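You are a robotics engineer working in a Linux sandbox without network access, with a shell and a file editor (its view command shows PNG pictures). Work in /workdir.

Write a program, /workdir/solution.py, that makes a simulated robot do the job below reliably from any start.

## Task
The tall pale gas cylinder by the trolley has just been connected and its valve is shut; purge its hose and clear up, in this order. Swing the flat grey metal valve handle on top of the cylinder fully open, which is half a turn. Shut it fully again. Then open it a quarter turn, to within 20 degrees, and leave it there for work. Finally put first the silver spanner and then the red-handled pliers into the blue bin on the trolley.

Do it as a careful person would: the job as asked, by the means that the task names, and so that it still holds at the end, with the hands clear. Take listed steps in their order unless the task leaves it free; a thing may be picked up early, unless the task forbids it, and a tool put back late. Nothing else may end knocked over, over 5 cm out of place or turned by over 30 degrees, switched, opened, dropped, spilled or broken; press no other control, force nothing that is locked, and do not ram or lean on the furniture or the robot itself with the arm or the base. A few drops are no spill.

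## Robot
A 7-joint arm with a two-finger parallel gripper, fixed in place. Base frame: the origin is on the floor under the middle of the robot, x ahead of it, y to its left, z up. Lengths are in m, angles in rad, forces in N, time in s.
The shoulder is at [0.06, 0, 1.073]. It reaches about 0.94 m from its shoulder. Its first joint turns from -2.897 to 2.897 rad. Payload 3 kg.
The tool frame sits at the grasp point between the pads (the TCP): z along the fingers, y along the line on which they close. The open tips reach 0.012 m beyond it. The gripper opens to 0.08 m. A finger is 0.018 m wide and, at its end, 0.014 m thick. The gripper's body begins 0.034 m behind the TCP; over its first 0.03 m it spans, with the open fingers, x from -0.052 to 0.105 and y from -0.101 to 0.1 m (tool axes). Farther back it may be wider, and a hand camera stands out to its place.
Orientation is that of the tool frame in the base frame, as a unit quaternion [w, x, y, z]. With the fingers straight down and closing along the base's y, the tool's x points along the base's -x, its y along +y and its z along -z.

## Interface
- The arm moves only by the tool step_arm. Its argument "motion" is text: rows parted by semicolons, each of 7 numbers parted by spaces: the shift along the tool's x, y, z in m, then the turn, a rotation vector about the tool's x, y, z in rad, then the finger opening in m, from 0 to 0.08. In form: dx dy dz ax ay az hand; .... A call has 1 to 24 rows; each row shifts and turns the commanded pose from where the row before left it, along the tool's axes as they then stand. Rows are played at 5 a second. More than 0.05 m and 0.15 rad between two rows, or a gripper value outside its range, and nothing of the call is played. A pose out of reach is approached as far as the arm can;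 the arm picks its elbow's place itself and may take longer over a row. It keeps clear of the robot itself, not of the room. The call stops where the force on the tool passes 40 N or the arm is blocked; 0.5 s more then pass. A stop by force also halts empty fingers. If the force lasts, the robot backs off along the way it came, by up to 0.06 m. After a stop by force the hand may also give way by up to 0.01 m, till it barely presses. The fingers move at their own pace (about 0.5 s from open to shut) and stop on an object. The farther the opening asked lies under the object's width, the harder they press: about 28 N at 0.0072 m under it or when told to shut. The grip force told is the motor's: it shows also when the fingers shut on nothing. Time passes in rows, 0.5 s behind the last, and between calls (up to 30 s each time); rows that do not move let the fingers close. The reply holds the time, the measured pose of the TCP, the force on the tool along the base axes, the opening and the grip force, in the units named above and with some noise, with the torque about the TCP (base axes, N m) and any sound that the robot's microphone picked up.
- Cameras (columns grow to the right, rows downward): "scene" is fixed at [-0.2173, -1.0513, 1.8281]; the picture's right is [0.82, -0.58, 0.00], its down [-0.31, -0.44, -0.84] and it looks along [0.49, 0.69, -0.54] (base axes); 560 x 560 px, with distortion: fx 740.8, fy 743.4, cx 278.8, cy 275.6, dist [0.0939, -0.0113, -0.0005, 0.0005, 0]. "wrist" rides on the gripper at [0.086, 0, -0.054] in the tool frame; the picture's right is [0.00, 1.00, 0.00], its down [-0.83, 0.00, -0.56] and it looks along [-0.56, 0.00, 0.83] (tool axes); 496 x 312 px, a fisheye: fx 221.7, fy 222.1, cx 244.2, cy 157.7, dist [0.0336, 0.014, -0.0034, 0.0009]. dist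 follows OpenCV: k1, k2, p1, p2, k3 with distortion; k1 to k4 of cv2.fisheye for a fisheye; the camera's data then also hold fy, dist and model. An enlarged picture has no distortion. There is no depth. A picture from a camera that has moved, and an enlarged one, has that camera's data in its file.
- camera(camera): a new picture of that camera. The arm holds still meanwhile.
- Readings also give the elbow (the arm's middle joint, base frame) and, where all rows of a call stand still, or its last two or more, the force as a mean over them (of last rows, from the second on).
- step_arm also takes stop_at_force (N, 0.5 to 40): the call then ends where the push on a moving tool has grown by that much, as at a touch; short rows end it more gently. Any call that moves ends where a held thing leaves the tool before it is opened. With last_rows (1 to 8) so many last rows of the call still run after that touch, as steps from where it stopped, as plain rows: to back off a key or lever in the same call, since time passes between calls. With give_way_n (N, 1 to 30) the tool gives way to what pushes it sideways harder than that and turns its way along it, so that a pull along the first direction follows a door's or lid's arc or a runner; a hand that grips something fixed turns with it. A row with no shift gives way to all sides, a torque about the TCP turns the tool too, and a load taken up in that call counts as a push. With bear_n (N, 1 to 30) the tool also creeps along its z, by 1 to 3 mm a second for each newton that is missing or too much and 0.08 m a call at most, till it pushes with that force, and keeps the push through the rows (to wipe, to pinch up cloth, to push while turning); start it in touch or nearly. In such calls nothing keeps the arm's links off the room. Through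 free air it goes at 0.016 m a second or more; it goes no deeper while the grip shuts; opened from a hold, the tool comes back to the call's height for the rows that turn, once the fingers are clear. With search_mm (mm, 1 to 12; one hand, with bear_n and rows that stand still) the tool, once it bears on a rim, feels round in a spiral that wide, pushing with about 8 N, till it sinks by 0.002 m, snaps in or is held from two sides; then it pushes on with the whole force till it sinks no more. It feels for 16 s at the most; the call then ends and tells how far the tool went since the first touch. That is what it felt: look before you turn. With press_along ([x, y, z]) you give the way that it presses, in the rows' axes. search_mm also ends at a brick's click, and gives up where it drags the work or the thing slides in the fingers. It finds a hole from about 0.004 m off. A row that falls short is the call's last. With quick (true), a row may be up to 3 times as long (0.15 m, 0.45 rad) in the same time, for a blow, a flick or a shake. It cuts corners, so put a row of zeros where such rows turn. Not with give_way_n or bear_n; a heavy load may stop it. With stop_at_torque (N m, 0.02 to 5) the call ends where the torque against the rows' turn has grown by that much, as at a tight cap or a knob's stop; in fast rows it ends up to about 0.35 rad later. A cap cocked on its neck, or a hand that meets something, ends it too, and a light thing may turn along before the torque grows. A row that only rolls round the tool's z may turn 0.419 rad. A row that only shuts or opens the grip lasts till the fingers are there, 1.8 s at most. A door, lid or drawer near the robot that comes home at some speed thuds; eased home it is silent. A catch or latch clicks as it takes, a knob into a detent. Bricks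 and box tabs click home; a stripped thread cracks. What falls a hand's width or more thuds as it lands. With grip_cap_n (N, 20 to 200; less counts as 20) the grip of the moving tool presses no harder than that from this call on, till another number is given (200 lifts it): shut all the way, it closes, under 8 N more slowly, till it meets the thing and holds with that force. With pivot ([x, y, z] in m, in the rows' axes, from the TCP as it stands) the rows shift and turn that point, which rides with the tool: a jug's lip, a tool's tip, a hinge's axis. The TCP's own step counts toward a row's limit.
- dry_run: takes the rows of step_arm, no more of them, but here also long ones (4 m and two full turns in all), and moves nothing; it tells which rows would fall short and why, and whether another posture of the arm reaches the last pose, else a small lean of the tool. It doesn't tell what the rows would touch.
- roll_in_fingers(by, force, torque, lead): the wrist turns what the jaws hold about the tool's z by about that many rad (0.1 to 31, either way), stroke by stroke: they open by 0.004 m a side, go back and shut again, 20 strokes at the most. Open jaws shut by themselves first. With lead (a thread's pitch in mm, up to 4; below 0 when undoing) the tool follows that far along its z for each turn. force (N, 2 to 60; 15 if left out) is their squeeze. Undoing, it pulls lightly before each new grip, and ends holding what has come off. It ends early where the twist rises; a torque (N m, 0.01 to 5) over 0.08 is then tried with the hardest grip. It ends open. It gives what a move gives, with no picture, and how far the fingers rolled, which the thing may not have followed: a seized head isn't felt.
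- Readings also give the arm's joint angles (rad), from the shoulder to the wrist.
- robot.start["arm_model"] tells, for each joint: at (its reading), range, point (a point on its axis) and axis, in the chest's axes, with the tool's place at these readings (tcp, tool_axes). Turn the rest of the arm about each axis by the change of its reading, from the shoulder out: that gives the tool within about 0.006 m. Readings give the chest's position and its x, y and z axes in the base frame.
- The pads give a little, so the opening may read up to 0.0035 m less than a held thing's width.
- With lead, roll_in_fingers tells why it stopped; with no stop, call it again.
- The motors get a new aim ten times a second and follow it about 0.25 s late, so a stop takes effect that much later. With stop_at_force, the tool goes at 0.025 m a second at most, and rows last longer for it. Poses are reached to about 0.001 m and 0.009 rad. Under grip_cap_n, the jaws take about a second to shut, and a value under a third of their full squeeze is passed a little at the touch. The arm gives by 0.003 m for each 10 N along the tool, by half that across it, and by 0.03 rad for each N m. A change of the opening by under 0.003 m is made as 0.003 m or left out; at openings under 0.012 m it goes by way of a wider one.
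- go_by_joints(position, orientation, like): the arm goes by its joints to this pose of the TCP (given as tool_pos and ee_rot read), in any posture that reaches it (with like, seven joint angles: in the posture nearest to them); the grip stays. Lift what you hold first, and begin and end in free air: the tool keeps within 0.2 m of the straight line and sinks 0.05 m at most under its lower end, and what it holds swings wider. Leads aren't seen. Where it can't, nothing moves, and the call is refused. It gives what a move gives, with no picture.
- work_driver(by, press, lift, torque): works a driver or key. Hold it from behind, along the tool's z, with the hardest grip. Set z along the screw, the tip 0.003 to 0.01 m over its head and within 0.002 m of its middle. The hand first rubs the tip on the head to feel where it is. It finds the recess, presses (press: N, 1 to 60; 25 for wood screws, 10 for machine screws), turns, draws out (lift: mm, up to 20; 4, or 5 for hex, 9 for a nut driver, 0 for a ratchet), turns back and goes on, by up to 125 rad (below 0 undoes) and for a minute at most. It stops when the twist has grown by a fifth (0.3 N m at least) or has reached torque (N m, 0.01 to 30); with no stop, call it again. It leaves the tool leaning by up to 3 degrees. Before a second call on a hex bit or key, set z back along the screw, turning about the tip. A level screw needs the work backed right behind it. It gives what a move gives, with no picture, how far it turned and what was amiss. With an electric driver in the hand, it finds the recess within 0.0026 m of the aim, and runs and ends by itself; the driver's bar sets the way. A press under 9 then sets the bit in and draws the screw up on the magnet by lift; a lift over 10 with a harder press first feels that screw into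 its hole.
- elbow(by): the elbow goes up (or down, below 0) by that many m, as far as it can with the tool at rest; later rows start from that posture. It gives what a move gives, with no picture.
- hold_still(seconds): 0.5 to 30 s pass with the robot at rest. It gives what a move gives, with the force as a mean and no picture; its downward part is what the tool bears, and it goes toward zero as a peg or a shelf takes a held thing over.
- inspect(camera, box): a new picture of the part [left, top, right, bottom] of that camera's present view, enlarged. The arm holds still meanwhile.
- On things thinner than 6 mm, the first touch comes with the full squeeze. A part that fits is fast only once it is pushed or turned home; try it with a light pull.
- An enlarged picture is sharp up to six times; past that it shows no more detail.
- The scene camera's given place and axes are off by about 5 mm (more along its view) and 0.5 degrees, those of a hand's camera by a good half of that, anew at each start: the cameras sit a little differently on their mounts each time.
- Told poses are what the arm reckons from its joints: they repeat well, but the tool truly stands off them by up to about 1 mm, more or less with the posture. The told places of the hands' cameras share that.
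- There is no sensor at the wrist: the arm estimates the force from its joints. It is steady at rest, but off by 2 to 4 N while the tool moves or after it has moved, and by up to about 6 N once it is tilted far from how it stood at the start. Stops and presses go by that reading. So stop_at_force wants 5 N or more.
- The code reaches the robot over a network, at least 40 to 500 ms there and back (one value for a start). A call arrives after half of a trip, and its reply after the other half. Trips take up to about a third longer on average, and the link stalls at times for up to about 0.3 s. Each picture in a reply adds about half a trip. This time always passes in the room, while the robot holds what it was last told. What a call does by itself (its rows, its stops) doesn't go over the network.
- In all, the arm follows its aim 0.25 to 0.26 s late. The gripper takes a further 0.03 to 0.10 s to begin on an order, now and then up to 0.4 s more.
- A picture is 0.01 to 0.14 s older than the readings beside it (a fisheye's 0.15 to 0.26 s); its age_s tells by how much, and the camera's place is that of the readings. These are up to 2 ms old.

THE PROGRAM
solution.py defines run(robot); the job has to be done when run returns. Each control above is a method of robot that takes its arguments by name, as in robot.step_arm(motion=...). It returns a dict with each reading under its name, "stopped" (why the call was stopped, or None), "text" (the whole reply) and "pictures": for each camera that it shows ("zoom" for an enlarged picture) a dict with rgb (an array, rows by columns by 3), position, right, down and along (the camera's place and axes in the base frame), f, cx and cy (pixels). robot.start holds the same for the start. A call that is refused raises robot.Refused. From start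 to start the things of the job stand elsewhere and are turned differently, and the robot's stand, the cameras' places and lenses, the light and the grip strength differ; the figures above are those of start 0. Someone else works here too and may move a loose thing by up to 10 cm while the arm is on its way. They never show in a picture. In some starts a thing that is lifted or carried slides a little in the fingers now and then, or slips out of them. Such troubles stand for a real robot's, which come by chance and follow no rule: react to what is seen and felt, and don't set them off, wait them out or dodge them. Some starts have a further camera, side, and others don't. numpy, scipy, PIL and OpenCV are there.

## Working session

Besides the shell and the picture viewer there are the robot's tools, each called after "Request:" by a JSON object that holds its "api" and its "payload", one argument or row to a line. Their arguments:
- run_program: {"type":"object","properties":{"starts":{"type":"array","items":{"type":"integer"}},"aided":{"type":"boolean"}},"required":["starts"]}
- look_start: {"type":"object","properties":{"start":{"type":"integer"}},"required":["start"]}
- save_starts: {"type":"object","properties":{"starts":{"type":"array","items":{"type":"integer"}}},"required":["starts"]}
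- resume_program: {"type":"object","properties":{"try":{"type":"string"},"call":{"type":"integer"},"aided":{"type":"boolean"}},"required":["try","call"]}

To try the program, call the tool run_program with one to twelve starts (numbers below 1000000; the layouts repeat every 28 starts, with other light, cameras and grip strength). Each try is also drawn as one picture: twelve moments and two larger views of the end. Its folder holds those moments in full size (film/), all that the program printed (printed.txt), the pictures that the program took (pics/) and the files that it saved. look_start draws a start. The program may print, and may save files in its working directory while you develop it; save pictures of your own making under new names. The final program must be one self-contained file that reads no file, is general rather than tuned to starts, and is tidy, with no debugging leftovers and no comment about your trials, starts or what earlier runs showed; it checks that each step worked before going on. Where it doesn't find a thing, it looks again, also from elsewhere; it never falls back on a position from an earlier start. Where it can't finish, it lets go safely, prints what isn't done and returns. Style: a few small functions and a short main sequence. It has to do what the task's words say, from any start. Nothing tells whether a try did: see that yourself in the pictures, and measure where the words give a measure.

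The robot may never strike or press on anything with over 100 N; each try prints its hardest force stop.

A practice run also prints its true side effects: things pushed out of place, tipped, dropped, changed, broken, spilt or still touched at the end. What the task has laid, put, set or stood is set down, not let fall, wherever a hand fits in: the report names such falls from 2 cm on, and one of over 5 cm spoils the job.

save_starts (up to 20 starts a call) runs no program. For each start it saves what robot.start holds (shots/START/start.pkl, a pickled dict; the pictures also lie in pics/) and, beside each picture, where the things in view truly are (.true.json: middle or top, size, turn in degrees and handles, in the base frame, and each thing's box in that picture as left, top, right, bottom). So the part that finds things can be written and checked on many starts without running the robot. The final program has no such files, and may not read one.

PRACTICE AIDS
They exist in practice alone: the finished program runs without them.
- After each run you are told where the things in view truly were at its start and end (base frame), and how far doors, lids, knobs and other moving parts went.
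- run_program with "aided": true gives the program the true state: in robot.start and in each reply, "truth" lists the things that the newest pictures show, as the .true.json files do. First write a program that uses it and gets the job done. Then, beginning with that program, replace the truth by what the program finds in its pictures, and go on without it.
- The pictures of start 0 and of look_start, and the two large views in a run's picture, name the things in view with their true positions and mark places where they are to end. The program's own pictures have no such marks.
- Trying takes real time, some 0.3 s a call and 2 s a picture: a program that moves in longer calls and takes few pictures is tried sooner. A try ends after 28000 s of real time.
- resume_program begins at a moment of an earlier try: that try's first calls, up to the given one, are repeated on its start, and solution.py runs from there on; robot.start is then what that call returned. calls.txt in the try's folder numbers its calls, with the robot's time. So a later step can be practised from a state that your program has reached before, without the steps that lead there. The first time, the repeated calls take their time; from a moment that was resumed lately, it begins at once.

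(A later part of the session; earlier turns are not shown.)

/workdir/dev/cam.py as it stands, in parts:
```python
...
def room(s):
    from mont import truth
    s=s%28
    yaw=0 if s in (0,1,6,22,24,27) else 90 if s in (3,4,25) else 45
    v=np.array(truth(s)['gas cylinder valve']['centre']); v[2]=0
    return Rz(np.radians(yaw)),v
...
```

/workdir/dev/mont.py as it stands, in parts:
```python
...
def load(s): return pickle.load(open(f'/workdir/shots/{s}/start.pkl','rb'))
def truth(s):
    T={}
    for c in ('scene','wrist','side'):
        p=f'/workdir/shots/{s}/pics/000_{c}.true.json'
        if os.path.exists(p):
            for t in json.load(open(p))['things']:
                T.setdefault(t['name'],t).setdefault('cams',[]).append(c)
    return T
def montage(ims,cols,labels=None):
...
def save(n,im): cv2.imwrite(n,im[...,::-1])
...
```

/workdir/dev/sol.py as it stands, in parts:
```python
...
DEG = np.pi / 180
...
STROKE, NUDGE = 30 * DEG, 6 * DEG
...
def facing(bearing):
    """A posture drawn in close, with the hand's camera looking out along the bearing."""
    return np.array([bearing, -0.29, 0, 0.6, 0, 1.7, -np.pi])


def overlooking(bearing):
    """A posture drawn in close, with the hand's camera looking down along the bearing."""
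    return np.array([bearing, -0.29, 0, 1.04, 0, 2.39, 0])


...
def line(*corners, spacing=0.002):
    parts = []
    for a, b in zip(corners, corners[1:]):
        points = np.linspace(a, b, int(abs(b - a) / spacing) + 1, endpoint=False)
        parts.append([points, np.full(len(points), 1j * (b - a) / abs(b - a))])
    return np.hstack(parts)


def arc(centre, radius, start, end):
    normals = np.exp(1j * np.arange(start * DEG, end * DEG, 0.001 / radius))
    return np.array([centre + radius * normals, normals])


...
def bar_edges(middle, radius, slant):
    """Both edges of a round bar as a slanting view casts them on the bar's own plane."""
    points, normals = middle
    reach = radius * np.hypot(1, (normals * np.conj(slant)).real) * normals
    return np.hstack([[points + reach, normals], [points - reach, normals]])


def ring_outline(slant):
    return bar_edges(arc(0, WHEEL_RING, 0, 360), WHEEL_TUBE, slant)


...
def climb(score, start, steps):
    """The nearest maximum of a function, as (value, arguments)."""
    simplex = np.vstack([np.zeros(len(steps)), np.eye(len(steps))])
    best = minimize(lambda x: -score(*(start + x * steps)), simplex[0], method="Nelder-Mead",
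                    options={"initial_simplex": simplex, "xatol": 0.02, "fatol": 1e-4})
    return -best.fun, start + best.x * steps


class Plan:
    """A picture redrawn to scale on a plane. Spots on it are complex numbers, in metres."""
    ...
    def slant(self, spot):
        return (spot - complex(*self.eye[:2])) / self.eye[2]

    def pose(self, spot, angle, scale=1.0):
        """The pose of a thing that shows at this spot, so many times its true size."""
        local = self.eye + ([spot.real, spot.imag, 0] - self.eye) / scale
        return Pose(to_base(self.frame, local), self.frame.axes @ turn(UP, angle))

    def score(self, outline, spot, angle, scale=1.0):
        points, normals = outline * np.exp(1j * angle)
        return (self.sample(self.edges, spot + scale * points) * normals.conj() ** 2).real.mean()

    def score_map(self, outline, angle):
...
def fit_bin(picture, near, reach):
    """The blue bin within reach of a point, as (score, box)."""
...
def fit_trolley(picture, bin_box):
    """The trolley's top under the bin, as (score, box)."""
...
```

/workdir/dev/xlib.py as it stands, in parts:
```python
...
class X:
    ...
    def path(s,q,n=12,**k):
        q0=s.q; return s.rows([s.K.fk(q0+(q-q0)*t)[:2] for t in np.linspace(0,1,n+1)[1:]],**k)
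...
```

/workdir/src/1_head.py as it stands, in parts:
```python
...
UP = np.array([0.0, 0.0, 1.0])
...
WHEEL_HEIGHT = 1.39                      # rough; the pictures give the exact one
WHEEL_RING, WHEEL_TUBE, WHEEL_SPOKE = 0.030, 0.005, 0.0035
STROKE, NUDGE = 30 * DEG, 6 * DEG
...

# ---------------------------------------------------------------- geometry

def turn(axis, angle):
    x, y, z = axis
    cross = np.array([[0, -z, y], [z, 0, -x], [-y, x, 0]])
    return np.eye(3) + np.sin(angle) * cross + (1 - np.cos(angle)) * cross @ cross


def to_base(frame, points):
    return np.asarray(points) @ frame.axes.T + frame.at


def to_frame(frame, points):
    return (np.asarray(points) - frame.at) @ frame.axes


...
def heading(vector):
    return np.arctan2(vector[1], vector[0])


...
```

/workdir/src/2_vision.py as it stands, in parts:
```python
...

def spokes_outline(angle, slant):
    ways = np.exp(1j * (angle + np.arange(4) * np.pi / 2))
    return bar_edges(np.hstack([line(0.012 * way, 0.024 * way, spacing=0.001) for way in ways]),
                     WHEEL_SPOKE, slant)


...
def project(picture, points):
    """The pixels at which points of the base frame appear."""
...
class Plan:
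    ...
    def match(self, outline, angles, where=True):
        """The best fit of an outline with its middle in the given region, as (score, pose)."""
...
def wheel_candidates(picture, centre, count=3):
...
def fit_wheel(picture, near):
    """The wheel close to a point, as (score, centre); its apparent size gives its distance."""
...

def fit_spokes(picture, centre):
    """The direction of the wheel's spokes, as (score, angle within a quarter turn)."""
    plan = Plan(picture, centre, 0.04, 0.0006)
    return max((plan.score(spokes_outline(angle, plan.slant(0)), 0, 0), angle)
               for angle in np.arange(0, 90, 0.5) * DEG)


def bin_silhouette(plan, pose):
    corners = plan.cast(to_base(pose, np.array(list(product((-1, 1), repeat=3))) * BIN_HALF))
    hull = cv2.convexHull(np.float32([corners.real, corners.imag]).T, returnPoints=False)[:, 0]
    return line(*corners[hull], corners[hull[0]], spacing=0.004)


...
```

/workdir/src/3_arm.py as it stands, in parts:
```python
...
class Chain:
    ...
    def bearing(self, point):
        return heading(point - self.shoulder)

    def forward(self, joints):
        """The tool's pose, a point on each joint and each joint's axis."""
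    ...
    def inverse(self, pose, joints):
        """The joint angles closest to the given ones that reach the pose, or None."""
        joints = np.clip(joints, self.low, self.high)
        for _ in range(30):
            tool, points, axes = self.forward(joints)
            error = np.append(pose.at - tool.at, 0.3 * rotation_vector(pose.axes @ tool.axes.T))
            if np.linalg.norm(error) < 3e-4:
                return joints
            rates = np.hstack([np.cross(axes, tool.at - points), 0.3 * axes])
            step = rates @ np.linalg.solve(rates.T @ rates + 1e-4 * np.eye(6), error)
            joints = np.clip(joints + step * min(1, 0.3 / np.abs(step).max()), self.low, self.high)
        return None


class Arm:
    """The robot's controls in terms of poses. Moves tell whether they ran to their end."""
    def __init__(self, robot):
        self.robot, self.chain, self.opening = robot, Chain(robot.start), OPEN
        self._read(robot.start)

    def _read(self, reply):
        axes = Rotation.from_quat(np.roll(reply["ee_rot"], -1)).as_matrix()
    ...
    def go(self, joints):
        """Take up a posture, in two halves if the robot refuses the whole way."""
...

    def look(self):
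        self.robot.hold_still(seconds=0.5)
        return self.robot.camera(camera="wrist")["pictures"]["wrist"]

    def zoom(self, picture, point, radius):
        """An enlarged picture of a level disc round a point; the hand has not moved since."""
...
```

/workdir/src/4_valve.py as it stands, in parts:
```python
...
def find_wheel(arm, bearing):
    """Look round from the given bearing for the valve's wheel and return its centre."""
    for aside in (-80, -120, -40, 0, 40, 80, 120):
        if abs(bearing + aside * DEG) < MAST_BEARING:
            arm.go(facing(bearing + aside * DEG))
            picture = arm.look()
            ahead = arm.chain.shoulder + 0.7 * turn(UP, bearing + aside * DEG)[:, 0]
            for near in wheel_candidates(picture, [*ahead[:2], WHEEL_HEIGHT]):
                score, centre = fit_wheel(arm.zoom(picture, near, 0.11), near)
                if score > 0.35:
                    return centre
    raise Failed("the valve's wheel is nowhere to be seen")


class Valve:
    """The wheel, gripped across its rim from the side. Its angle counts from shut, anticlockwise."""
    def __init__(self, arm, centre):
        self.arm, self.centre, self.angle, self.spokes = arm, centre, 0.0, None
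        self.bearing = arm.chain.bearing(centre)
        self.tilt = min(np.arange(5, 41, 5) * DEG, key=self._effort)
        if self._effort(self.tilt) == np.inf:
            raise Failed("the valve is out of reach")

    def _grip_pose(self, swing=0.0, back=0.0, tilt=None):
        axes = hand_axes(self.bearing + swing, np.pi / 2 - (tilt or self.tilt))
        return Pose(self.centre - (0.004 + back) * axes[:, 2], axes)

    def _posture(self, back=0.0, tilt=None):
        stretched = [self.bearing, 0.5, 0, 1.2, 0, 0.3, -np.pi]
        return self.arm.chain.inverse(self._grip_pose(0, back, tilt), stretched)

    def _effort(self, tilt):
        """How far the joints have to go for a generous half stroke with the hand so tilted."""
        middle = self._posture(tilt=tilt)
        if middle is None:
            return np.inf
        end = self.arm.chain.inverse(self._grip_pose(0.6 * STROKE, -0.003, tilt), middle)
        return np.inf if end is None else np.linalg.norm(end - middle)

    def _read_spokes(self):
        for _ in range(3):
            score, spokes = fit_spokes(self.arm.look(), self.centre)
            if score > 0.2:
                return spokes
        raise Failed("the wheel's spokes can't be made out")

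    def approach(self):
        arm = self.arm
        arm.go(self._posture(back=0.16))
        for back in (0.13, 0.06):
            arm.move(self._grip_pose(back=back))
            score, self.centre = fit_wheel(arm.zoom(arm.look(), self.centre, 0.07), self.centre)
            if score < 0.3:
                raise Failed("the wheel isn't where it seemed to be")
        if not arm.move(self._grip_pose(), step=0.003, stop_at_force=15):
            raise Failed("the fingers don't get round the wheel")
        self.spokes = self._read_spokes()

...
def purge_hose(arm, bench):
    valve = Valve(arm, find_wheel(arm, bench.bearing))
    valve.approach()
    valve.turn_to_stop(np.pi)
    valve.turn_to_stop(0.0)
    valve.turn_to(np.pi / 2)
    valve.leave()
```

```bash
cd /workdir && python3 - <<'E'
s=open('/workdir/src/3_arm.py').read()
s=s.replace('''            step = rates @ np.linalg.solve(rates.T @ rates + 1e-4 * np.eye(6), error)
''','''            for _ in range(2):
                step = rates @ np.linalg.solve(rates.T @ rates + 1e-4 * np.eye(6), error)
                rates[np.where(step > 0, joints >= self.high, joints <= self.low)] = 0
''')
open('/workdir/src/3_arm.py','w').write(s)
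s=open('/workdir/src/4_valve.py').read()
s=s.replace("np.arange(5, 41, 5)","np.arange(5, 51, 5)")
open('/workdir/src/4_valve.py','w').write(s)
E
dev/build.sh; python3 - <<'E'
import sys; sys.path.insert(0,'dev')
from mont import *; from cam import room
from sol import *
np.set_printoptions(precision=2,suppress=True,linewidth=200)
class R: pass
for s in (0,1,2,3,4,5,6,7,14,23,25):
    r=R(); r.start=load(s); a=Arm(r); c=np.array(truth(s)['gas cylinder valve']['centre']); c[2]=1.391
    v=Valve(a,c); Rr,o=room(s)
    print(s,round(v.tilt/DEG),np.array([v._effort(t*DEG) for t in range(5,61,5)]),v._posture(),v._posture(.16))
    for sg in (-1,1):
        q=v._posture()
        for w in np.linspace(0,sg*STROKE/2,8): q=a.chain.inverse(v._grip_pose(w),q)
        print('    ',q,'elbow',Rr.T@(a.chain.forward(q)[1][3]-o))
print(a.chain.forward(facing(0))[0]); print(a.chain.forward(overlooking(0))); print(truth(0))
E
```

```text
0 50 [1.99 1.86 1.79 1.67 1.48 1.14 0.77 0.62 0.53 0.47 0.42  inf] [-1.45  0.35 -0.    1.03  0.    1.06 -3.14] [-1.45  0.19 -0.    0.9   0.    1.35 -3.14]
     [-1.35  0.37 -0.08  0.98 -0.18  1.11 -2.82] elbow [-0.05  0.56  1.34]
     [-1.55  0.37  0.08  0.98  0.18  1.11 -3.46] elbow [-0.08  0.55  1.34]
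1 30 [1.32 1.19 1.03 0.85 0.7  0.62  inf  inf  inf  inf  inf  inf] [-1.52  0.62 -0.    0.81 -0.    0.67 -3.14] [-1.52  0.07 -0.    1.41 -0.    0.62 -3.14]
     [-1.39  0.68 -0.21  0.7  -0.19  0.76 -2.77] elbow [-0.01  0.58  1.27]
     [-1.66  0.68  0.21  0.7   0.19  0.76 -3.51] elbow [-0.05  0.58  1.27]
2 50 [1.87 1.55 1.41 1.27 1.12 0.97 0.81 0.67 0.59 0.53 0.48 0.43] [-0.69 -0.19 -0.    1.72 -0.    0.91 -3.14] [-0.69 -0.34 -0.    1.52 -0.    1.26 -3.14]
     [-0.74 -0.18  0.08  1.7  -0.22  0.96 -2.77] elbow [-0.05  0.58  1.4 ]
     [-0.64 -0.18 -0.08  1.7   0.22  0.96 -3.51] elbow [-0.06  0.58  1.4 ]
3 50 [2.13 1.93 1.88 1.78 1.59 1.27 0.84 0.63 0.54 0.48 0.42  inf] [ 0.14  0.3   0.    1.1  -0.    1.04 -3.14] [ 0.14  0.15  0.    0.96 -0.    1.33 -3.14]
     [ 0.23  0.33 -0.07  1.05 -0.19  1.09 -2.82] elbow [-0.06  0.56  1.35]
     [ 0.04  0.33  0.07  1.05  0.19  1.09 -3.47] elbow [-0.09  0.55  1.35]
4 15 [1.22 1.05 0.87  inf  inf  inf  inf  inf  inf  inf  inf  inf] [ 0.29  0.68 -0.    0.87 -0.    0.29 -3.14] [ 0.29  0.05 -0.    1.69 -0.    0.09 -3.14]
     [ 0.51  0.73 -0.42  0.8  -0.21  0.39 -2.65] elbow [-0.15  0.59  1.26]
     [ 0.07  0.72  0.42  0.8   0.21  0.39 -3.64] elbow [-0.2   0.57  1.26]
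5 50 [1.8  1.71 1.61 1.47 1.24 0.94 0.69 0.59 0.51 0.45  inf  inf] [-0.58  0.46  0.    0.86  0.    1.13 -3.14] [-0.58  0.32  0.    0.69  0.    1.43 -3.14]
     [-0.48  0.5  -0.09  0.79 -0.15  1.18 -2.84] elbow [-0.1   0.54  1.31]
     [-0.68  0.5   0.09  0.79  0.15  1.18 -3.44] elbow [-0.13  0.53  1.31]
6 25 [1.3  1.17 1.01 0.83 0.69  inf  inf  inf  inf  inf  inf  inf] [-1.46  0.58  0.    0.92  0.    0.51 -3.14] [-1.46  0.03  0.    1.55  0.    0.43 -3.14]
     [-1.29  0.63 -0.27  0.85 -0.22  0.6  -2.72] elbow [-0.04  0.6   1.28]
     [-1.64  0.63  0.27  0.85  0.22  0.6  -3.56] elbow [-0.09  0.59  1.28]
7 50 [2.82 2.21 2.22 2.2  2.12 1.93 1.43 0.68 0.57 0.5  0.45 0.4 ] [-0.63  0.17  0.    1.29  0.    0.99 -3.14] [-0.63  0.01  0.    1.15  0.    1.29 -3.14]
     [-0.56  0.19 -0.03  1.25 -0.22  1.03 -2.79] elbow [-0.08  0.56  1.37]
     [-0.71  0.19  0.03  1.25  0.22  1.03 -3.49] elbow [-0.09  0.56  1.37]
14 50 [2.64 2.26 2.28 2.27 2.22 2.06 1.6  0.72 0.58 0.51 0.45 0.4 ] [-0.7   0.15  0.    1.31  0.    0.98 -3.14] [-0.7  -0.01 -0.    1.17  0.    1.28 -3.14]
     [-0.64  0.17 -0.03  1.28 -0.22  1.03 -2.79] elbow [-0.04  0.57  1.37]
     [-0.77  0.17  0.03  1.28  0.22  1.03 -3.49] elbow [-0.05  0.57  1.37]
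23 50 [2.27 1.92 1.8  1.69 1.57 1.41 1.2  0.85 0.6  0.53 0.47 0.43] [-0.77 -0.04  0.    1.55  0.    0.93 -3.14] [-0.77 -0.19  0.    1.38  0.    1.25 -3.14]
     [-0.76 -0.02  0.03  1.52 -0.24  0.98 -2.77] elbow [-0.    0.58  1.39]
     [-0.78 -0.02 -0.03  1.52  0.24  0.98 -3.51] elbow [-0.01  0.58  1.39]
25 40 [1.52 1.41 1.27 1.09 0.88 0.7  0.6  0.52  inf  inf  inf  inf] [ 0.25  0.53  0.    0.85 -0.    0.89 -3.14] [ 0.25  0.13  0.    1.16 -0.    0.98 -3.14]
     [ 0.37  0.57 -0.14  0.77 -0.18  0.96 -2.81] elbow [-0.13  0.56  1.29]
     [ 0.13  0.57  0.14  0.77  0.18  0.97 -3.47] elbow [-0.16  0.55  1.29]
Pose(at=array([ 0.31, -0.  ,  1.78]), axes=array([[ 0.43, -0.  ,  0.91],
       [-0.  , -1.  , -0.  ],
       [ 0.91, -0.  , -0.43]]))
(Pose(at=array([ 0.34, -0.  ,  1.53]), axes=array([[-1.,  0.,  0.],
       [ 0.,  1.,  0.],
       [-0.,  0., -1.]])), array([[ 0.06, -0.  ,  1.07],
       [ 0.06, -0.  ,  1.07],
       [-0.03,  0.  ,  1.38],
       [ 0.05, -0.  ,  1.4 ],
       [ 0.25, -0.  ,  1.74],
       [ 0.25, -0.  ,  1.74],
       [ 0.34, -0.  ,  1.63]]), array([[ 0.  ,  0.  ,  1.  ],
       [ 0.  ,  1.  ,  0.  ],
       [-0.29,  0.  ,  0.96],
       [ 0.  ,  1.  , -0.  ],
       [ 0.68, -0.  ,  0.73],
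       [ 0.  ,  1.  ,  0.  ],
       [ 0.  ,  0.  , -1.  ]]))
{'gas cylinder valve': {'name': 'gas cylinder valve', 'centre': [0.15, -0.744, 1.391], 'handles': [[0.15, -0.744, 1.392]], 'moves': 'turns', 'axis': [0.0, 0.0, 1.0], 'pivot': [0.15, -0.744, 1.39], 'now': 0.0, 'shut_open': [0.0, 180.0], 'box': [384, 382, 473, 447], 'cams': ['scene', 'wrist']}, 'spanner': {'name': 'spanner', 'centre': [0.549, -0.26, 0.853], 'size': [0.174, 0.03, 0.009], 'yaw': 29.0, 'tilt': 1, 'foot_top_z': [0.847, 0.858], 'handles': [[0.55, -0.26, 0.853]], 'box': [347, 369, 380, 427], 'cams': ['scene', 'wrist']}, 'parts bin': {'name': 'parts bin', 'centre': [0.403, 0.156, 0.911], 'size': [0.15, 0.235, 0.125], 'yaw': -40.0, 'tilt': 0, 'foot_top_z': [0.849, 0.974], 'handles': [[0.329, 0.069, 0.914]], 'box': [144, 245, 234, 354], 'cams': ['scene', 'wrist']}, 'pliers': {'name': 'pliers', 'centre': [0.37, -0.274, 0.857], 'size': [0.173, 0.04, 0.016], 'yaw': -107.0, 'tilt': 1, 'foot_top_z': [0.847, 0.866], 'handles': [[0.388, -0.237, 0.856]], 'box': [272, 408, 322, 474], 'cams': ['scene', 'wrist']}}
```

```bash
cd /workdir && sed -i 's/np.arange(5, 51, 5)/np.arange(5, 46, 5)/' src/4_valve.py && cat > dev/t1.py <<'E'


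np.set_printoptions(precision=4, suppress=True, linewidth=200)
def logged(owner, name, fmt):
    f = owner[name] if isinstance(owner, dict) else getattr(owner, name)
    def g(*a, **k):
        r = f(*a, **k); print(name, fmt(r, *a)); return r
    if isinstance(owner, dict): owner[name] = g
    else: setattr(owner, name, g)
_rd = Arm._read
def _read(self, r):
    self.last = r
    if r.get('stopped'): print('STOP', r['stopped'], r['tool_pos'], r['wrist_force'])
    return _rd(self, r)
Arm._read = _read
logged(globals(), 'fit_wheel', lambda r, *a: '%.2f %s' % r)
logged(globals(), 'fit_spokes', lambda r, *a: '%.2f' % r[0])
logged(Valve, 'stroke', lambda r, v, by: '%.1f %.1f -> %.1f %s' % (by/DEG, r/DEG, v.angle/DEG, v.centre))
logged(Arm, '_play', lambda r, a, *x: '%s %s %s %s %s' % tuple(a.last[k] for k in ('t','tool_pos','wrist_force','wrist_torque','grip_width')))
def run(robot):
    arm = Arm(robot)
    pic = robot.start['pictures']['wrist']
    _, b = fit_bin(pic, arm.pose.at, 0.7); _, t = fit_trolley(pic, b)
    class B: bearing = arm.chain.bearing(t.at)
    arm.go(overlooking(B.bearing)); pic = arm.look(); arm.zoom(pic, t.at + .1*UP, .47); arm.zoom(pic, b.at, .22)
    purge_hose(arm, B)
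E
dev/build.sh dev/t1.py; python3 - <<'E'
import sys; sys.path.insert(0,'dev')
from mont import *
print({(n,str(t.get('size')),str(t.get('axis')),str(t.get('shut_open'))) for s in range(40) for n,t in truth(s).items()})
E
```

```text
{('pliers', '[0.173, 0.04, 0.016]', 'None', 'None'), ('gas cylinder valve', 'None', '[0.0, 0.0, 1.0]', '[0.0, 180.0]'), ('spanner', '[0.174, 0.03, 0.009]', 'None', 'None'), ('parts bin', '[0.15, 0.235, 0.125]', 'None', 'None')}
```

Request:
{"api": "run_program", "payload": {
  "starts": [4,2]
}}

```text
start 4: the program crashed; ended at 125 s after 91 calls; force stops 0; side effects: none; picture: runs/010_start4/film.png
truly, at the start (base frame, m): gas cylinder valve middle [0.894, 0.25, 1.391], turned to 0.0 degrees (shut 0.0, open 180.0); spanner middle [0.42, 0.49, 0.853], turned -143.0 degrees; parts bin middle [0.19, 0.572, 0.911], turned 64.0 degrees; pliers middle [0.349, 0.356, 0.857], turned -180.0 degrees
truly, at the end (base frame, m): gas cylinder valve middle [0.894, 0.25, 1.391], turned to 150.6 degrees (shut 0.0, open 180.0); spanner middle [0.42, 0.49, 0.853], turned -143.0 degrees; parts bin middle [0.19, 0.572, 0.911], turned 64.0 degrees; pliers middle [0.349, 0.356, 0.857], turned -180.0 degrees
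truly, parts that move: gas cylinder valve turns from 0 (shut) to 180 (open) degrees: 0 at the start, 0 to 180 on the way, 150.6 at the end
9, 0.0, -0.39] 0.0801
_play 95.2 [0.8852, 0.2476, 1.3985] [1.0, 2.3, 2.7] [-0.24, 0.03, -0.46] 0.0715
_play 96.3 [0.8851, 0.2468, 1.3984] [-2.6, 1.1, 1.7] [0.36, 0.2, -0.66] 0.0715
_play 98.1 [0.8864, 0.247, 1.3974] [1.4, 0.6, -0.4] [-0.16, 0.14, -0.18] 0.0801
fit_spokes 0.28
stroke 6.0 -10.5 -> 165.5 [0.8897 0.2483 1.3967]
_play 100.3 [0.8855, 0.2473, 1.3979] [0.8, 1.8, -1.1] [-0.16, 0.02, -0.46] 0.0801
_play 102.1 [0.8854, 0.2477, 1.3977] [-1.8, 2.7, -0.8] [-0.17, 0.22, -0.58] 0.0718
_play 103.3 [0.8857, 0.2471, 1.3978] [-2.0, 3.7, 0.2] [-0.02, 0.28, -1.34] 0.0718
_play 105.6 [0.8857, 0.2473, 1.3978] [1.5, 1.6, 0.8] [-0.21, 0.21, -0.27] 0.0801
fit_spokes 0.24
stroke 6.0 16.0 -> 181.5 [0.8896 0.2487 1.3967]
_play 107.8 [0.8864, 0.2475, 1.3999] [0.2, 0.7, -0.7] [-0.07, 0.02, -0.37] 0.0801
_play 109.6 [0.8862, 0.248, 1.399] [-1.8, 1.0, 0.5] [-0.22, 0.07, -0.43] 0.0718
_play 110.6 [0.8866, 0.2478, 1.399] [2.2, 4.5, 0.6] [-0.18, -0.1, -1.49] 0.0718
_play 112.4 [0.8862, 0.2472, 1.3985] [1.3, 1.1, -0.3] [-0.11, 0.0, -0.23] 0.0801
fit_spokes 0.33
stroke 6.0 0.0 -> 181.5 [0.8894 0.2492 1.3967]
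_play 114.8 [0.8864, 0.2476, 1.3987] [0.8, 1.5, -0.5] [-0.19, 0.1, -0.28] 0.0801
_play 116.7 [0.8873, 0.2457, 1.3979] [3.5, -0.5, 1.0] [-0.21, 0.16, -0.49] 0.0694
_play 119.5 [0.886, 0.2495, 1.3977] [2.3, 5.3, 2.0] [-0.37, 0.11, -0.22] 0.0692
_play 121.7 [0.886, 0.2496, 1.3977] [0.3, 1.7, 0.5] [-0.11, 0.03, -0.45] 0.0801
fit_spokes 0.17
fit_spokes 0.16
fit_spokes 0.17
Traceback (most recent call last):
  File "solution.py", line 553, in run
    purge_hose(arm, B)
    ~~~~~~~~~~^^^^^^^^
  File "solution.py", line 525, in purge_hose
    valve.turn_to_stop(0.0)
    ~~~~~~~~~~~~~~~~~~^^^^^
  File "solution.py", line 514, in turn_to_stop
    self.turn_to(angle - nudge)
    ~~~~~~~~~~~~^^^^^^^^^^^^^^^
  File "solution.py", line 508, in turn_to
    self.stroke(left / np.ceil(abs(left) / STROKE))
    ~~~~~~~~~~~^^^^^^^^^^^^^^^^^^^^^^^^^^^^^^^^^^^^
  File "solution.py", line 534, in g
    r = f(*a, **k); print(name, fmt(r, *a)); return r
  File "solution.py", line 498, in stroke
    spokes = self._read_spokes()
  File "solution.py", line 468, in _read_spokes
    raise Failed("the wheel's spokes can't be made out")
<run_path>.Failed: the wheel's spokes can't be made out

start 2: the program ran to its end; ended at 219 s after 150 calls; force stops 0; side effects: none; picture: runs/010_start2/film.png
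truly, at the start (base frame, m): gas cylinder valve middle [0.526, -0.385, 1.391], turned to 0.0 degrees (shut 0.0, open 180.0); spanner middle [0.446, 0.378, 0.853], turned 137.0 degrees; parts bin middle [0.301, 0.596, 0.911], turned 106.0 degrees; pliers middle [0.436, 0.274, 0.857], turned 140.0 degrees
truly, at the end (base frame, m): gas cylinder valve middle [0.526, -0.385, 1.391], turned to 88.9 degrees (shut 0.0, open 180.0); spanner middle [0.446, 0.378, 0.853], turned 137.0 degrees; parts bin middle [0.301, 0.596, 0.911], turned 106.0 degrees; pliers middle [0.436, 0.274, 0.857], turned 140.0 degrees
truly, parts that move: gas cylinder valve turns from 0 (shut) to 180 (open) degrees: 0 at the start, 0 to 180 on the way, 88.9 at the end
[-1.7, 0.0, 1.0] [0.11, 0.09, -0.01] 0.0801
_play 165.8 [0.5248, -0.3837, 1.3984] [0.3, 1.1, 1.8] [0.26, 0.06, 0.1] 0.0694
_play 166.9 [0.5249, -0.3835, 1.3984] [2.8, -1.5, 1.9] [0.21, 0.21, 0.15] 0.0692
_play 169.1 [0.5249, -0.3835, 1.3984] [-0.8, -0.1, 2.0] [0.28, 0.17, -0.16] 0.0801
fit_spokes 0.23
stroke -6.0 -4.5 -> 0.5 [ 0.5266 -0.3845  1.396 ]
_play 171.3 [0.5234, -0.3818, 1.4001] [-0.7, -1.3, 0.9] [0.3, 0.11, -0.08] 0.0801
_play 173.1 [0.5231, -0.3824, 1.4003] [-0.9, -1.3, 0.4] [0.31, 0.18, 0.03] 0.0707
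_play 174.2 [0.5238, -0.3827, 1.4002] [-2.1, -0.3, 4.5] [0.4, -0.05, 0.55] 0.0694
_play 176.2 [0.5239, -0.3827, 1.3986] [-1.6, -0.2, 1.9] [0.27, 0.12, -0.03] 0.0801
fit_spokes 0.33
stroke -6.0 -0.0 -> 0.5 [ 0.5262 -0.3851  1.396 ]
_play 178.6 [0.5254, -0.3834, 1.3988] [-1.8, 0.4, 0.8] [0.21, -0.16, 0.16] 0.0801
_play 180.4 [0.5252, -0.3833, 1.3989] [-1.3, 0.3, 1.6] [0.13, -0.08, -0.11] 0.071
_play 183.2 [0.5245, -0.3841, 1.399] [3.7, -0.5, 0.9] [0.02, 0.05, -0.27] 0.071
_play 185.3 [0.5245, -0.3841, 1.399] [-0.6, 1.1, -0.1] [0.05, 0.09, -0.11] 0.0801
fit_spokes 0.36
stroke 29.8 29.0 -> 29.5 [ 0.5261 -0.3851  1.396 ]
_play 188.5 [0.5225, -0.3826, 1.3988] [-1.6, -0.8, -1.0] [0.17, -0.23, 0.05] 0.0801
_play 190.2 [0.5233, -0.3817, 1.3988] [0.5, 1.1, -1.4] [0.16, -0.18, 0.06] 0.0689
_play 192.2 [0.5225, -0.3827, 1.3988] [-8.2, 3.8, -0.1] [0.23, -0.08, -0.16] 0.0689
_play 194.2 [0.5224, -0.3827, 1.3989] [-2.3, -1.2, 0.0] [0.24, -0.09, 0.01] 0.0798
fit_spokes 0.22
stroke 20.2 22.0 -> 51.5 [ 0.527  -0.3844  1.396 ]
_play 197.0 [0.5264, -0.384, 1.3992] [-1.6, -0.6, 0.1] [0.22, -0.05, 0.11] 0.0798
_play 198.8 [0.5258, -0.3846, 1.3993] [-2.0, -3.4, -0.3] [0.19, -0.16, -0.02] 0.0718
_play 200.7 [0.5257, -0.3848, 1.3994] [1.9, -7.7, 0.7] [0.15, -0.31, -0.1] 0.0718
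_play 202.9 [0.5258, -0.3848, 1.3994] [-1.8, 0.2, -0.4] [0.11, -0.06, 0.04] 0.0801
fit_spokes 0.33
stroke 19.3 16.5 -> 68.0 [ 0.5264 -0.3849  1.396 ]
_play 205.8 [0.5237, -0.3816, 1.3978] [-1.4, -0.2, -0.2] [0.25, 0.0, 0.06] 0.0801
_play 207.6 [0.523, -0.3811, 1.3977] [-4.2, 1.1, -0.3] [0.25, 0.18, 0.14] 0.0689
_play 209.7 [0.5219, -0.3827, 1.3978] [-11.7, 5.2, -1.4] [0.12, 0.39, -0.15] 0.0686
_play 211.9 [0.5219, -0.3826, 1.3978] [-0.3, 0.1, 1.1] [0.21, 0.17, -0.09] 0.0798
fit_spokes 0.37
stroke 22.0 19.5 -> 87.5 [ 0.5262 -0.3851  1.396 ]
_play 214.5 [0.5259, -0.3842, 1.4006] [-1.2, -0.3, 0.9] [0.27, 0.19, -0.16] 0.0798
_play 216.4 [0.437, -0.3104, 1.5124] [-1.3, -2.1, 1.0] [0.31, 0.04, 0.13] 0.0798
```

```bash
cd /workdir && grep -h fit_wheel runs/010_start*/printed.txt; cat > dev/rp.py <<'E'
import json,glob,cv2,numpy as np,sys
sys.path.insert(0,'/workdir/dev')
from mont import *
def pic(f):
    d=json.load(open(f[:-4]+'.json')); d['rgb']=cv2.imread(f)[...,::-1].copy(); d['name']=f.split('/')[-1][:-4]; d['position']=np.array(d['position']); return d
def pics(run): return [pic(f) for f in sorted(glob.glob(f'/workdir/runs/{run}/pics/*.png'))]
def sheet(P,cols,w=400,out='/workdir/dev/m.png'):
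    save(out,montage([cv2.resize(p['rgb'],None,fx=w/max(p['rgb'].shape),fy=w/max(p['rgb'].shape),interpolation=cv2.INTER_AREA) for p in P],cols,[p['name'] for p in P]))
if __name__=='__main__':
    P=pics(sys.argv[1]); print([p['name'] for p in P])
    sheet(eval('P['+sys.argv[2]+']'),int(sys.argv[3]),int(sys.argv[4]) if len(sys.argv)>4 else 400)
E
python3 dev/rp.py 010_start4 2:18 4
```

```text
fit_wheel 0.58 [ 0.5276 -0.3892  1.3905]
fit_wheel 0.64 [ 0.5248 -0.3853  1.3957]
fit_wheel 0.63 [ 0.5253 -0.3856  1.3961]
fit_wheel 0.64 [0.8779 0.2502 1.4069]
fit_wheel 0.57 [0.8876 0.2505 1.3982]
fit_wheel 0.61 [0.8897 0.2507 1.3966]
['000_scene', '000_side', '000_wrist', '004_wrist', '005_zoom', '006_zoom', '010_wrist', '011_zoom', '016_wrist', '017_zoom', '020_wrist', '021_zoom', '025_wrist', '032_wrist', '040_wrist', '047_wrist', '055_wrist', '062_wrist', '070_wrist', '077_wrist', '084_wrist', '092_wrist', '099_wrist', '106_wrist', '108_wrist', '110_wrist']
```

View /workdir/dev/m.png

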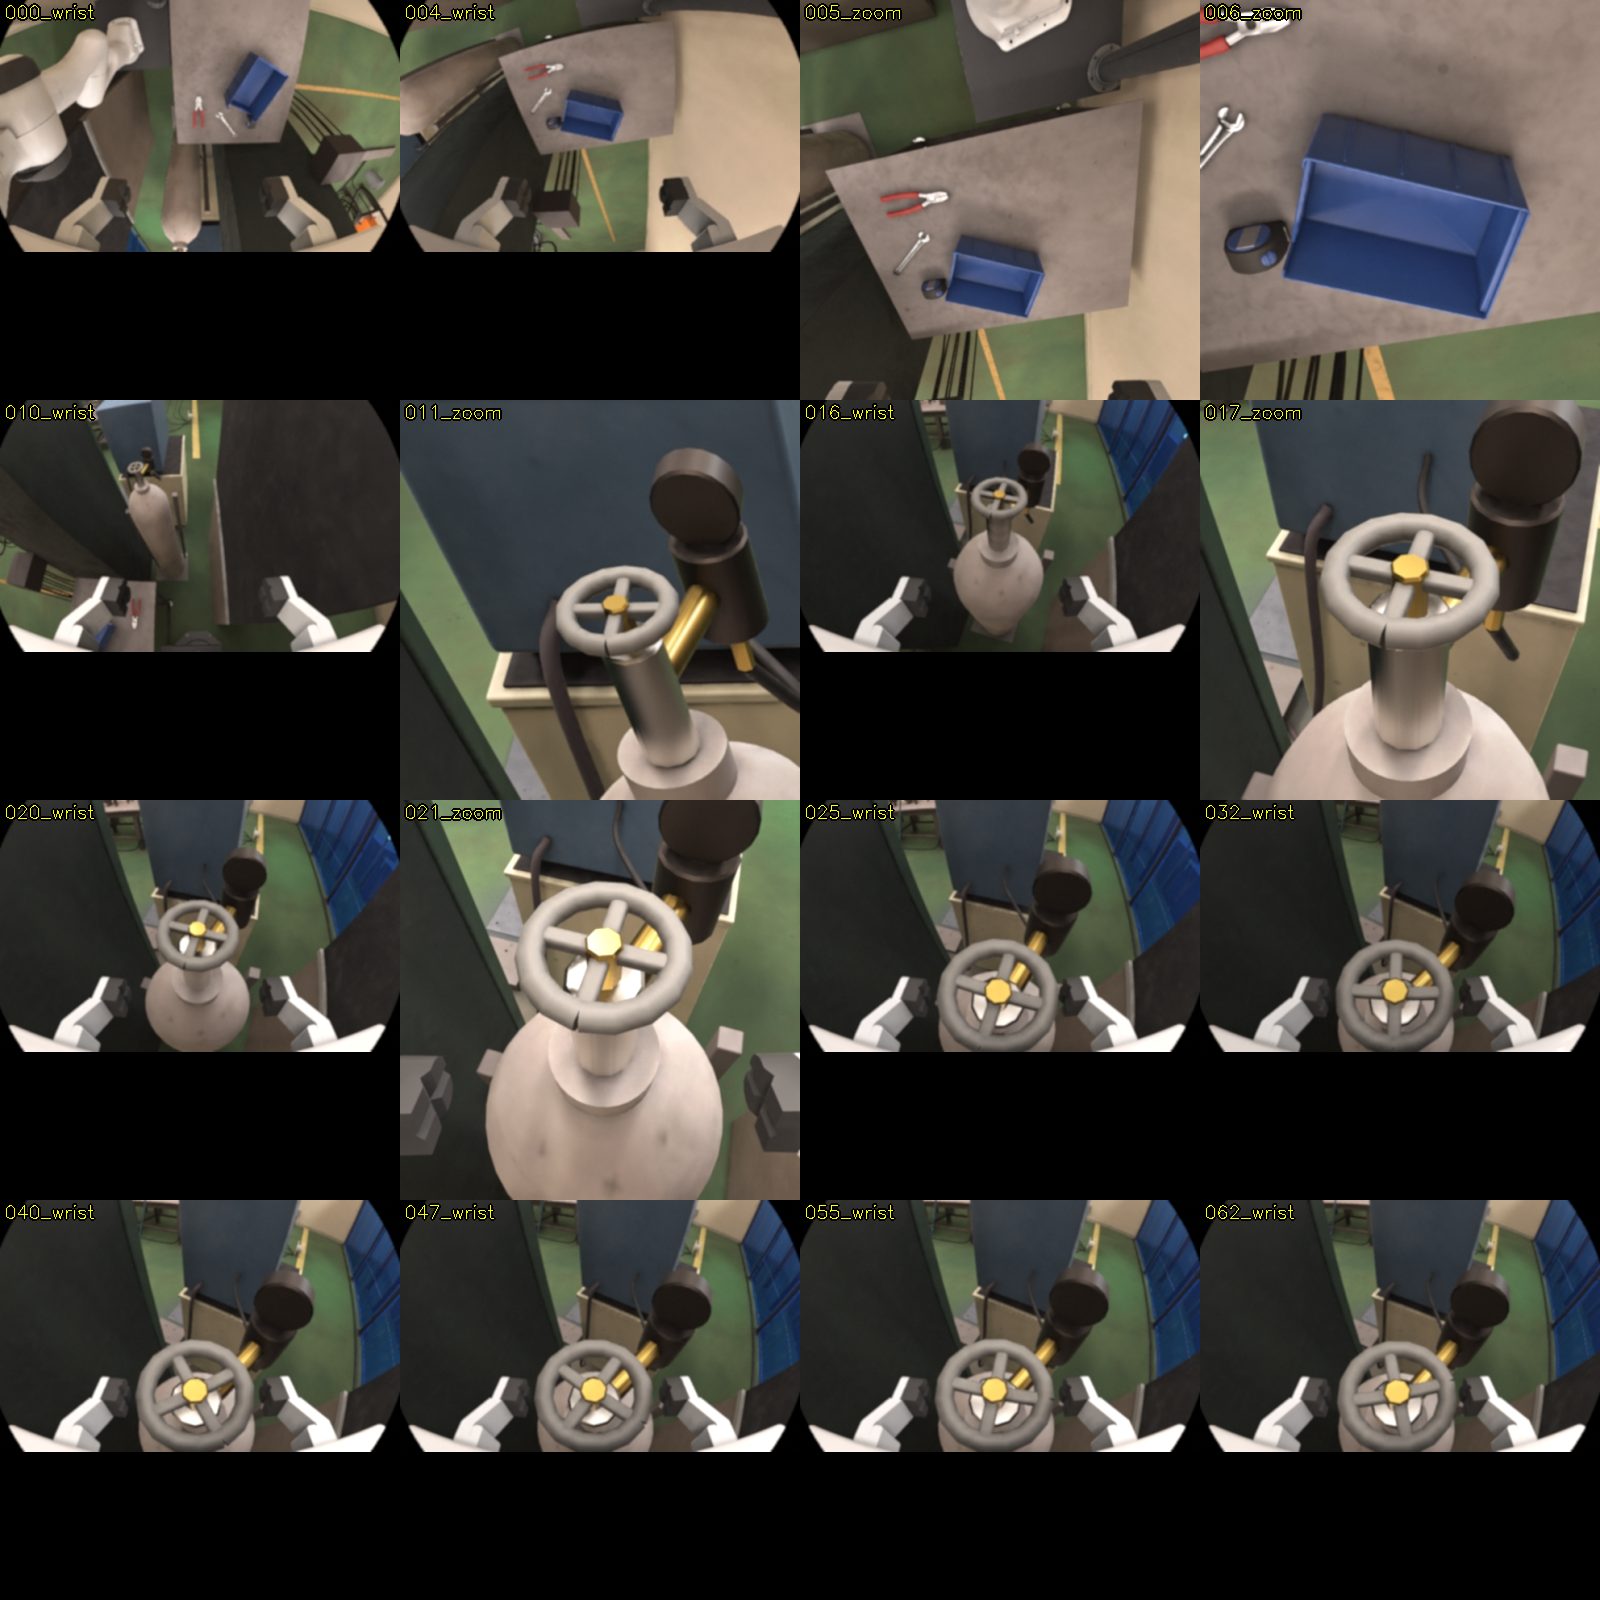

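```bash
cd /workdir && cat > dev/w1.py <<'E'
from rp import *
import sol; from sol import *
np.set_printoptions(precision=4,suppress=True,linewidth=200)
ims=[]
for s in (2,4):
    c=np.array(truth(s)['gas cylinder valve']['centre'])
    for p in pics(f'010_start{s}')[5:17]:
        if p['position'][2]<1.3: continue
        if 'wrist' in p['name'] and np.linalg.norm(p['position']-c)>.13: continue
        pl=Plan(p,c,.06,.0004); sl=pl.slant(0)
        spot=pl.spots.flat[pl.score_map(ring_outline(sl),0).argmax()]
        f=lambda x,y,r,t: pl.score(bar_edges(arc(0,.03,0,360)*[[r/.03],[1]],t,sl),x+1j*y,0)
        sc,v=climb(f,[spot.real,spot.imag,.03,.005],[.001,.001,.001,.0005])
        if sc<.2: continue
        def so(a,w):
            ways=np.exp(1j*(a+np.arange(4)*np.pi/2)); return bar_edges(np.hstack([line(.010*k,.023*k,spacing=.001) for k in ways]),w,sl)
        g=lambda x,y,a,w: pl.score(so(a,w),x+1j*y,0)
        s2,u=max((climb(g,[v[0],v[1],a*DEG,.0035],[.001,.001,.05,.0005]) for a in range(0,90,10)),key=lambda t:t[0])
        print(s,p['name'],'%.2f'%np.linalg.norm(p['position']-c),'%.2f'%sc,v,'%.2f'%s2,u[:2]-v[:2],round(u[2]/DEG%90,1),u[3:])
        im=cv2.resize(pl.rgb.astype(np.uint8),None,fx=1,fy=1)
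        for o,cc in ((bar_edges(arc(0,v[2],0,360),v[3],sl)[0],v),(so(u[2],u[3])[0],u)):
            for z in (o+cc[0]+1j*cc[1])/pl.step+pl.middle*(1+1j):
                if 0<z.real<300 and 0<z.imag<300: im[int(round(z.imag)),int(round(z.real))]=(255,0,0)
        ims.append(im)
save('/workdir/dev/m.png',montage(ims,5))
E
cd dev; python3 w1.py
```

```text
2 010_zoom 0.62 0.59 [ 0.0021 -0.0045  0.0302  0.0043] 0.74 [-0.0006  0.0006] 44.5 [0.0032]
2 016_zoom 0.20 0.64 [ 0.0002 -0.0014  0.0307  0.005 ] 0.70 [ 0.0002 -0.0007] 45.8 [0.0035]
2 020_zoom 0.15 0.66 [-0.     -0.0011  0.0308  0.005 ] 0.63 [ 0.0001 -0.0002] 45.1 [0.0028]
2 024_wrist 0.11 0.58 [-0.0004 -0.0006  0.0311  0.005 ] 0.57 [0.0003 0.0001] 45.7 [0.003]
2 031_wrist 0.11 0.52 [0.0004 0.0002 0.0303 0.0053] 0.55 [-0.0006 -0.0007] 74.2 [0.003]
2 039_wrist 0.11 0.50 [ 0.0007 -0.0005  0.0303  0.0053] 0.58 [-0.0009 -0.0002] 12.7 [0.0031]
2 047_wrist 0.11 0.52 [ 0.0006 -0.0002  0.0305  0.0054] 0.59 [-0.0006 -0.0002] 42.5 [0.003]
2 054_wrist 0.11 0.55 [-0.0004 -0.0004  0.0311  0.0049] 0.58 [ 0.0001 -0.0001] 71.1 [0.0032]
4 011_zoom 0.81 0.59 [0.0046 0.0093 0.0305 0.0046] 0.76 [-0.0001  0.0001] 0.1 [0.003]
4 017_zoom 0.23 0.60 [0.0024 0.0031 0.0315 0.0042] 0.77 [-0.001  -0.0001] 0.0 [0.0033]
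4 021_zoom 0.16 0.60 [-0.0003  0.0021  0.0314  0.0051] 0.72 [-0.0001  0.    ] 89.9 [0.0033]
4 025_wrist 0.11 0.55 [0.0004 0.0016 0.0314 0.0032] 0.58 [-0.0019 -0.0004] 0.8 [0.0035]
4 032_wrist 0.11 0.55 [-0.0004  0.0019  0.0315  0.0035] 0.56 [-0.0018 -0.0007] 30.0 [0.0033]
4 040_wrist 0.11 0.55 [-0.0007  0.002   0.0314  0.0037] 0.61 [-0.0011 -0.0008] 58.9 [0.0032]
4 047_wrist 0.11 0.50 [0.0001 0.0027 0.0301 0.0048] 0.62 [-0.0019 -0.0012] 84.9 [0.0034]
4 055_wrist 0.11 0.55 [-0.0002  0.0018  0.0317  0.0037] 0.57 [-0.0014 -0.    ] 16.4 [0.0033]
```

View /workdir/dev/m.png

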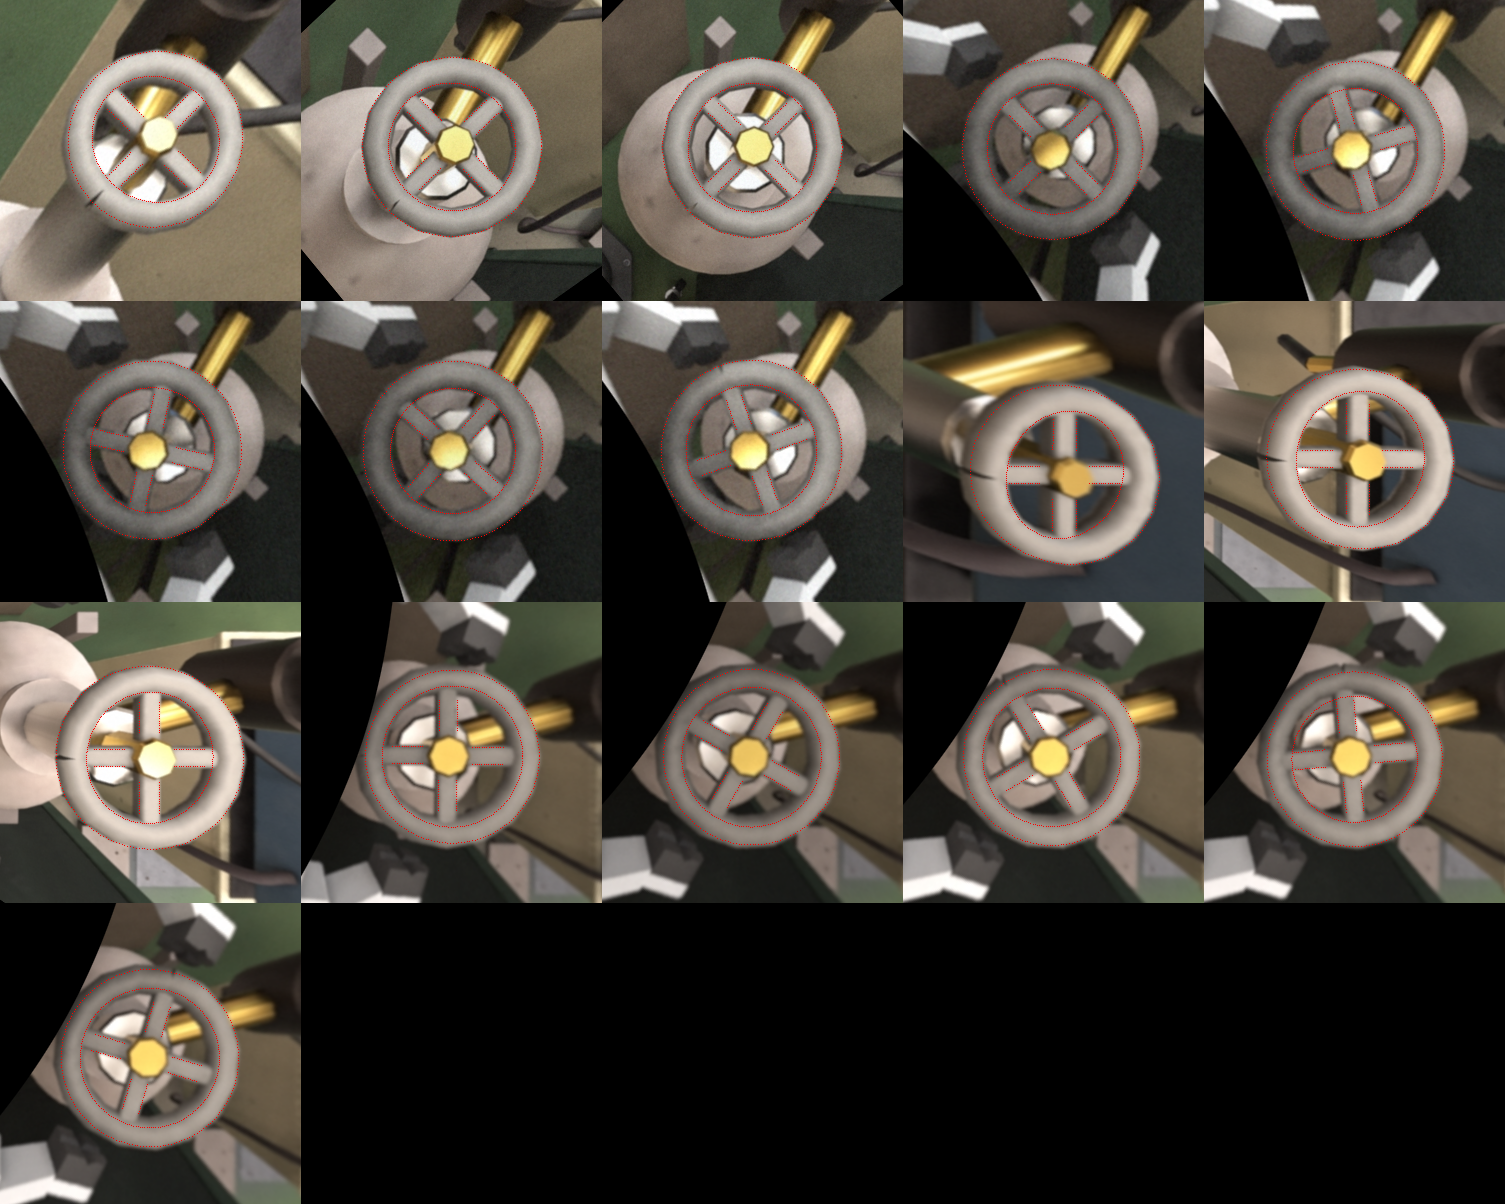

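```bash
cd /workdir && cat > dev/ed.py <<'E'
def sub(f,a,b,n=1):
    p='/workdir/src/'+f; s=open(p).read(); assert s.count(a)>=1,(f,a); assert n!=1 or s.count(a)==1,(f,a,s.count(a)); open(p,'w').write(s.replace(a,b))
def between(f,a,b,new):
    p='/workdir/src/'+f; s=open(p).read(); i=s.index(a); j=s.index(b,i+1) if b else len(s); open(p,'w').write(s[:i]+new+s[j:])
E
python3 - <<'E'
import sys; sys.path.insert(0,'dev')
from ed import *
sub('1_head.py','0.030, 0.005, 0.0035','0.0308, 0.005, 0.0032')
between('2_vision.py','def spokes_outline','# ------','''def spokes_outline():
    middles = [line(0.010 * way, 0.024 * way, spacing=0.001) for way in (1, 1j, -1, -1j)]
    return bar_edges(np.hstack(middles), WHEEL_SPOKE, 0)


''')
between('2_vision.py','def fit_spokes','def bin_sil','''def fit_spokes(picture, centre):
    """The direction of the wheel's spokes seen from above, as (score, angle)."""
    plan = Plan(picture, centre, 0.04, 0.0005)
    score, pose = plan.match(spokes_outline(), np.arange(0, 90, 3) * DEG, np.abs(plan.spots) < 0.008)
    return score, heading(pose.axes[:, 0])


''')
between('3_arm.py','    def look(self)',None,'''    def look(self, point, radius):
        """The hand camera's enlarged picture of a level disc round a point."""
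        rim = [point + radius * turn(UP, angle)[:, 0] for angle in np.arange(12) * 30 * DEG]
        first = self.robot.start["pictures"]["wrist"]
        pixels = project(first, to_base(self.first_pose, to_frame(self.pose, rim)))
        size = np.array(first["rgb"].shape[1::-1])
        low = np.clip(pixels.min(axis=0), 0, size - 40)
        box = np.append(low, np.clip(pixels.max(axis=0), low + 40, size)).astype(int)
        self._read(self.robot.hold_still(seconds=0.5))
        return self.robot.inspect(camera="wrist", box=box.tolist())["pictures"]["zoom"]
''')
sub('3_arm.py','''        self._read(robot.start)
''','''        self._read(robot.start)
        self.first_pose = self.pose
''')
sub('4_valve.py','''            picture = arm.look()
            ahead = arm.chain.shoulder + 0.7 * turn(UP, bearing + aside * DEG)[:, 0]
            for near in wheel_candidates(picture, [*ahead[:2], WHEEL_HEIGHT]):
                score, centre = fit_wheel(arm.zoom(picture, near, 0.11), near)
''','''            ahead = arm.chain.shoulder + 0.7 * turn(UP, bearing + aside * DEG)[:, 0]
            ahead[2] = WHEEL_HEIGHT
            for near in wheel_candidates(arm.look(ahead, 0.4), ahead):
                score, centre = fit_wheel(arm.look(near, 0.11), near)
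''')
sub('4_valve.py','self.arm.look(), self.centre)\n            if score > 0.2','self.arm.look(self.centre, 0.05), self.centre)\n            if score > 0.35')
sub('4_valve.py','arm.zoom(arm.look(), self.centre, 0.07)','arm.look(self.centre, 0.07)')
s=open('dev/t1.py').read()
s=s.replace("pic = arm.look(); arm.zoom(pic, t.at + .1*UP, .47); arm.zoom(pic, b.at, .22)","arm.look(t.at + .1*UP, .47); arm.look(b.at, .22)")
s='\n'.join(l for l in s.split('\n') if "'_play'" not in l and "'fit_spokes'" not in l).replace("'%.1f %.1f -> %.1f %s' % (by/DEG, r/DEG, v.angle/DEG, v.centre)","'%.0f %.1f %.1f %.2f' % (by/DEG, r/DEG, v.angle/DEG, SC[-1])").replace("def run(","SC=[]\n_fs=fit_spokes\ndef fit_spokes(*a):\n    r=_fs(*a); SC.append(r[0]); return r\ndef run(")
open('dev/t1.py','w').write(s)
E
dev/build.sh dev/t1.py
```

```text
(no output)
```

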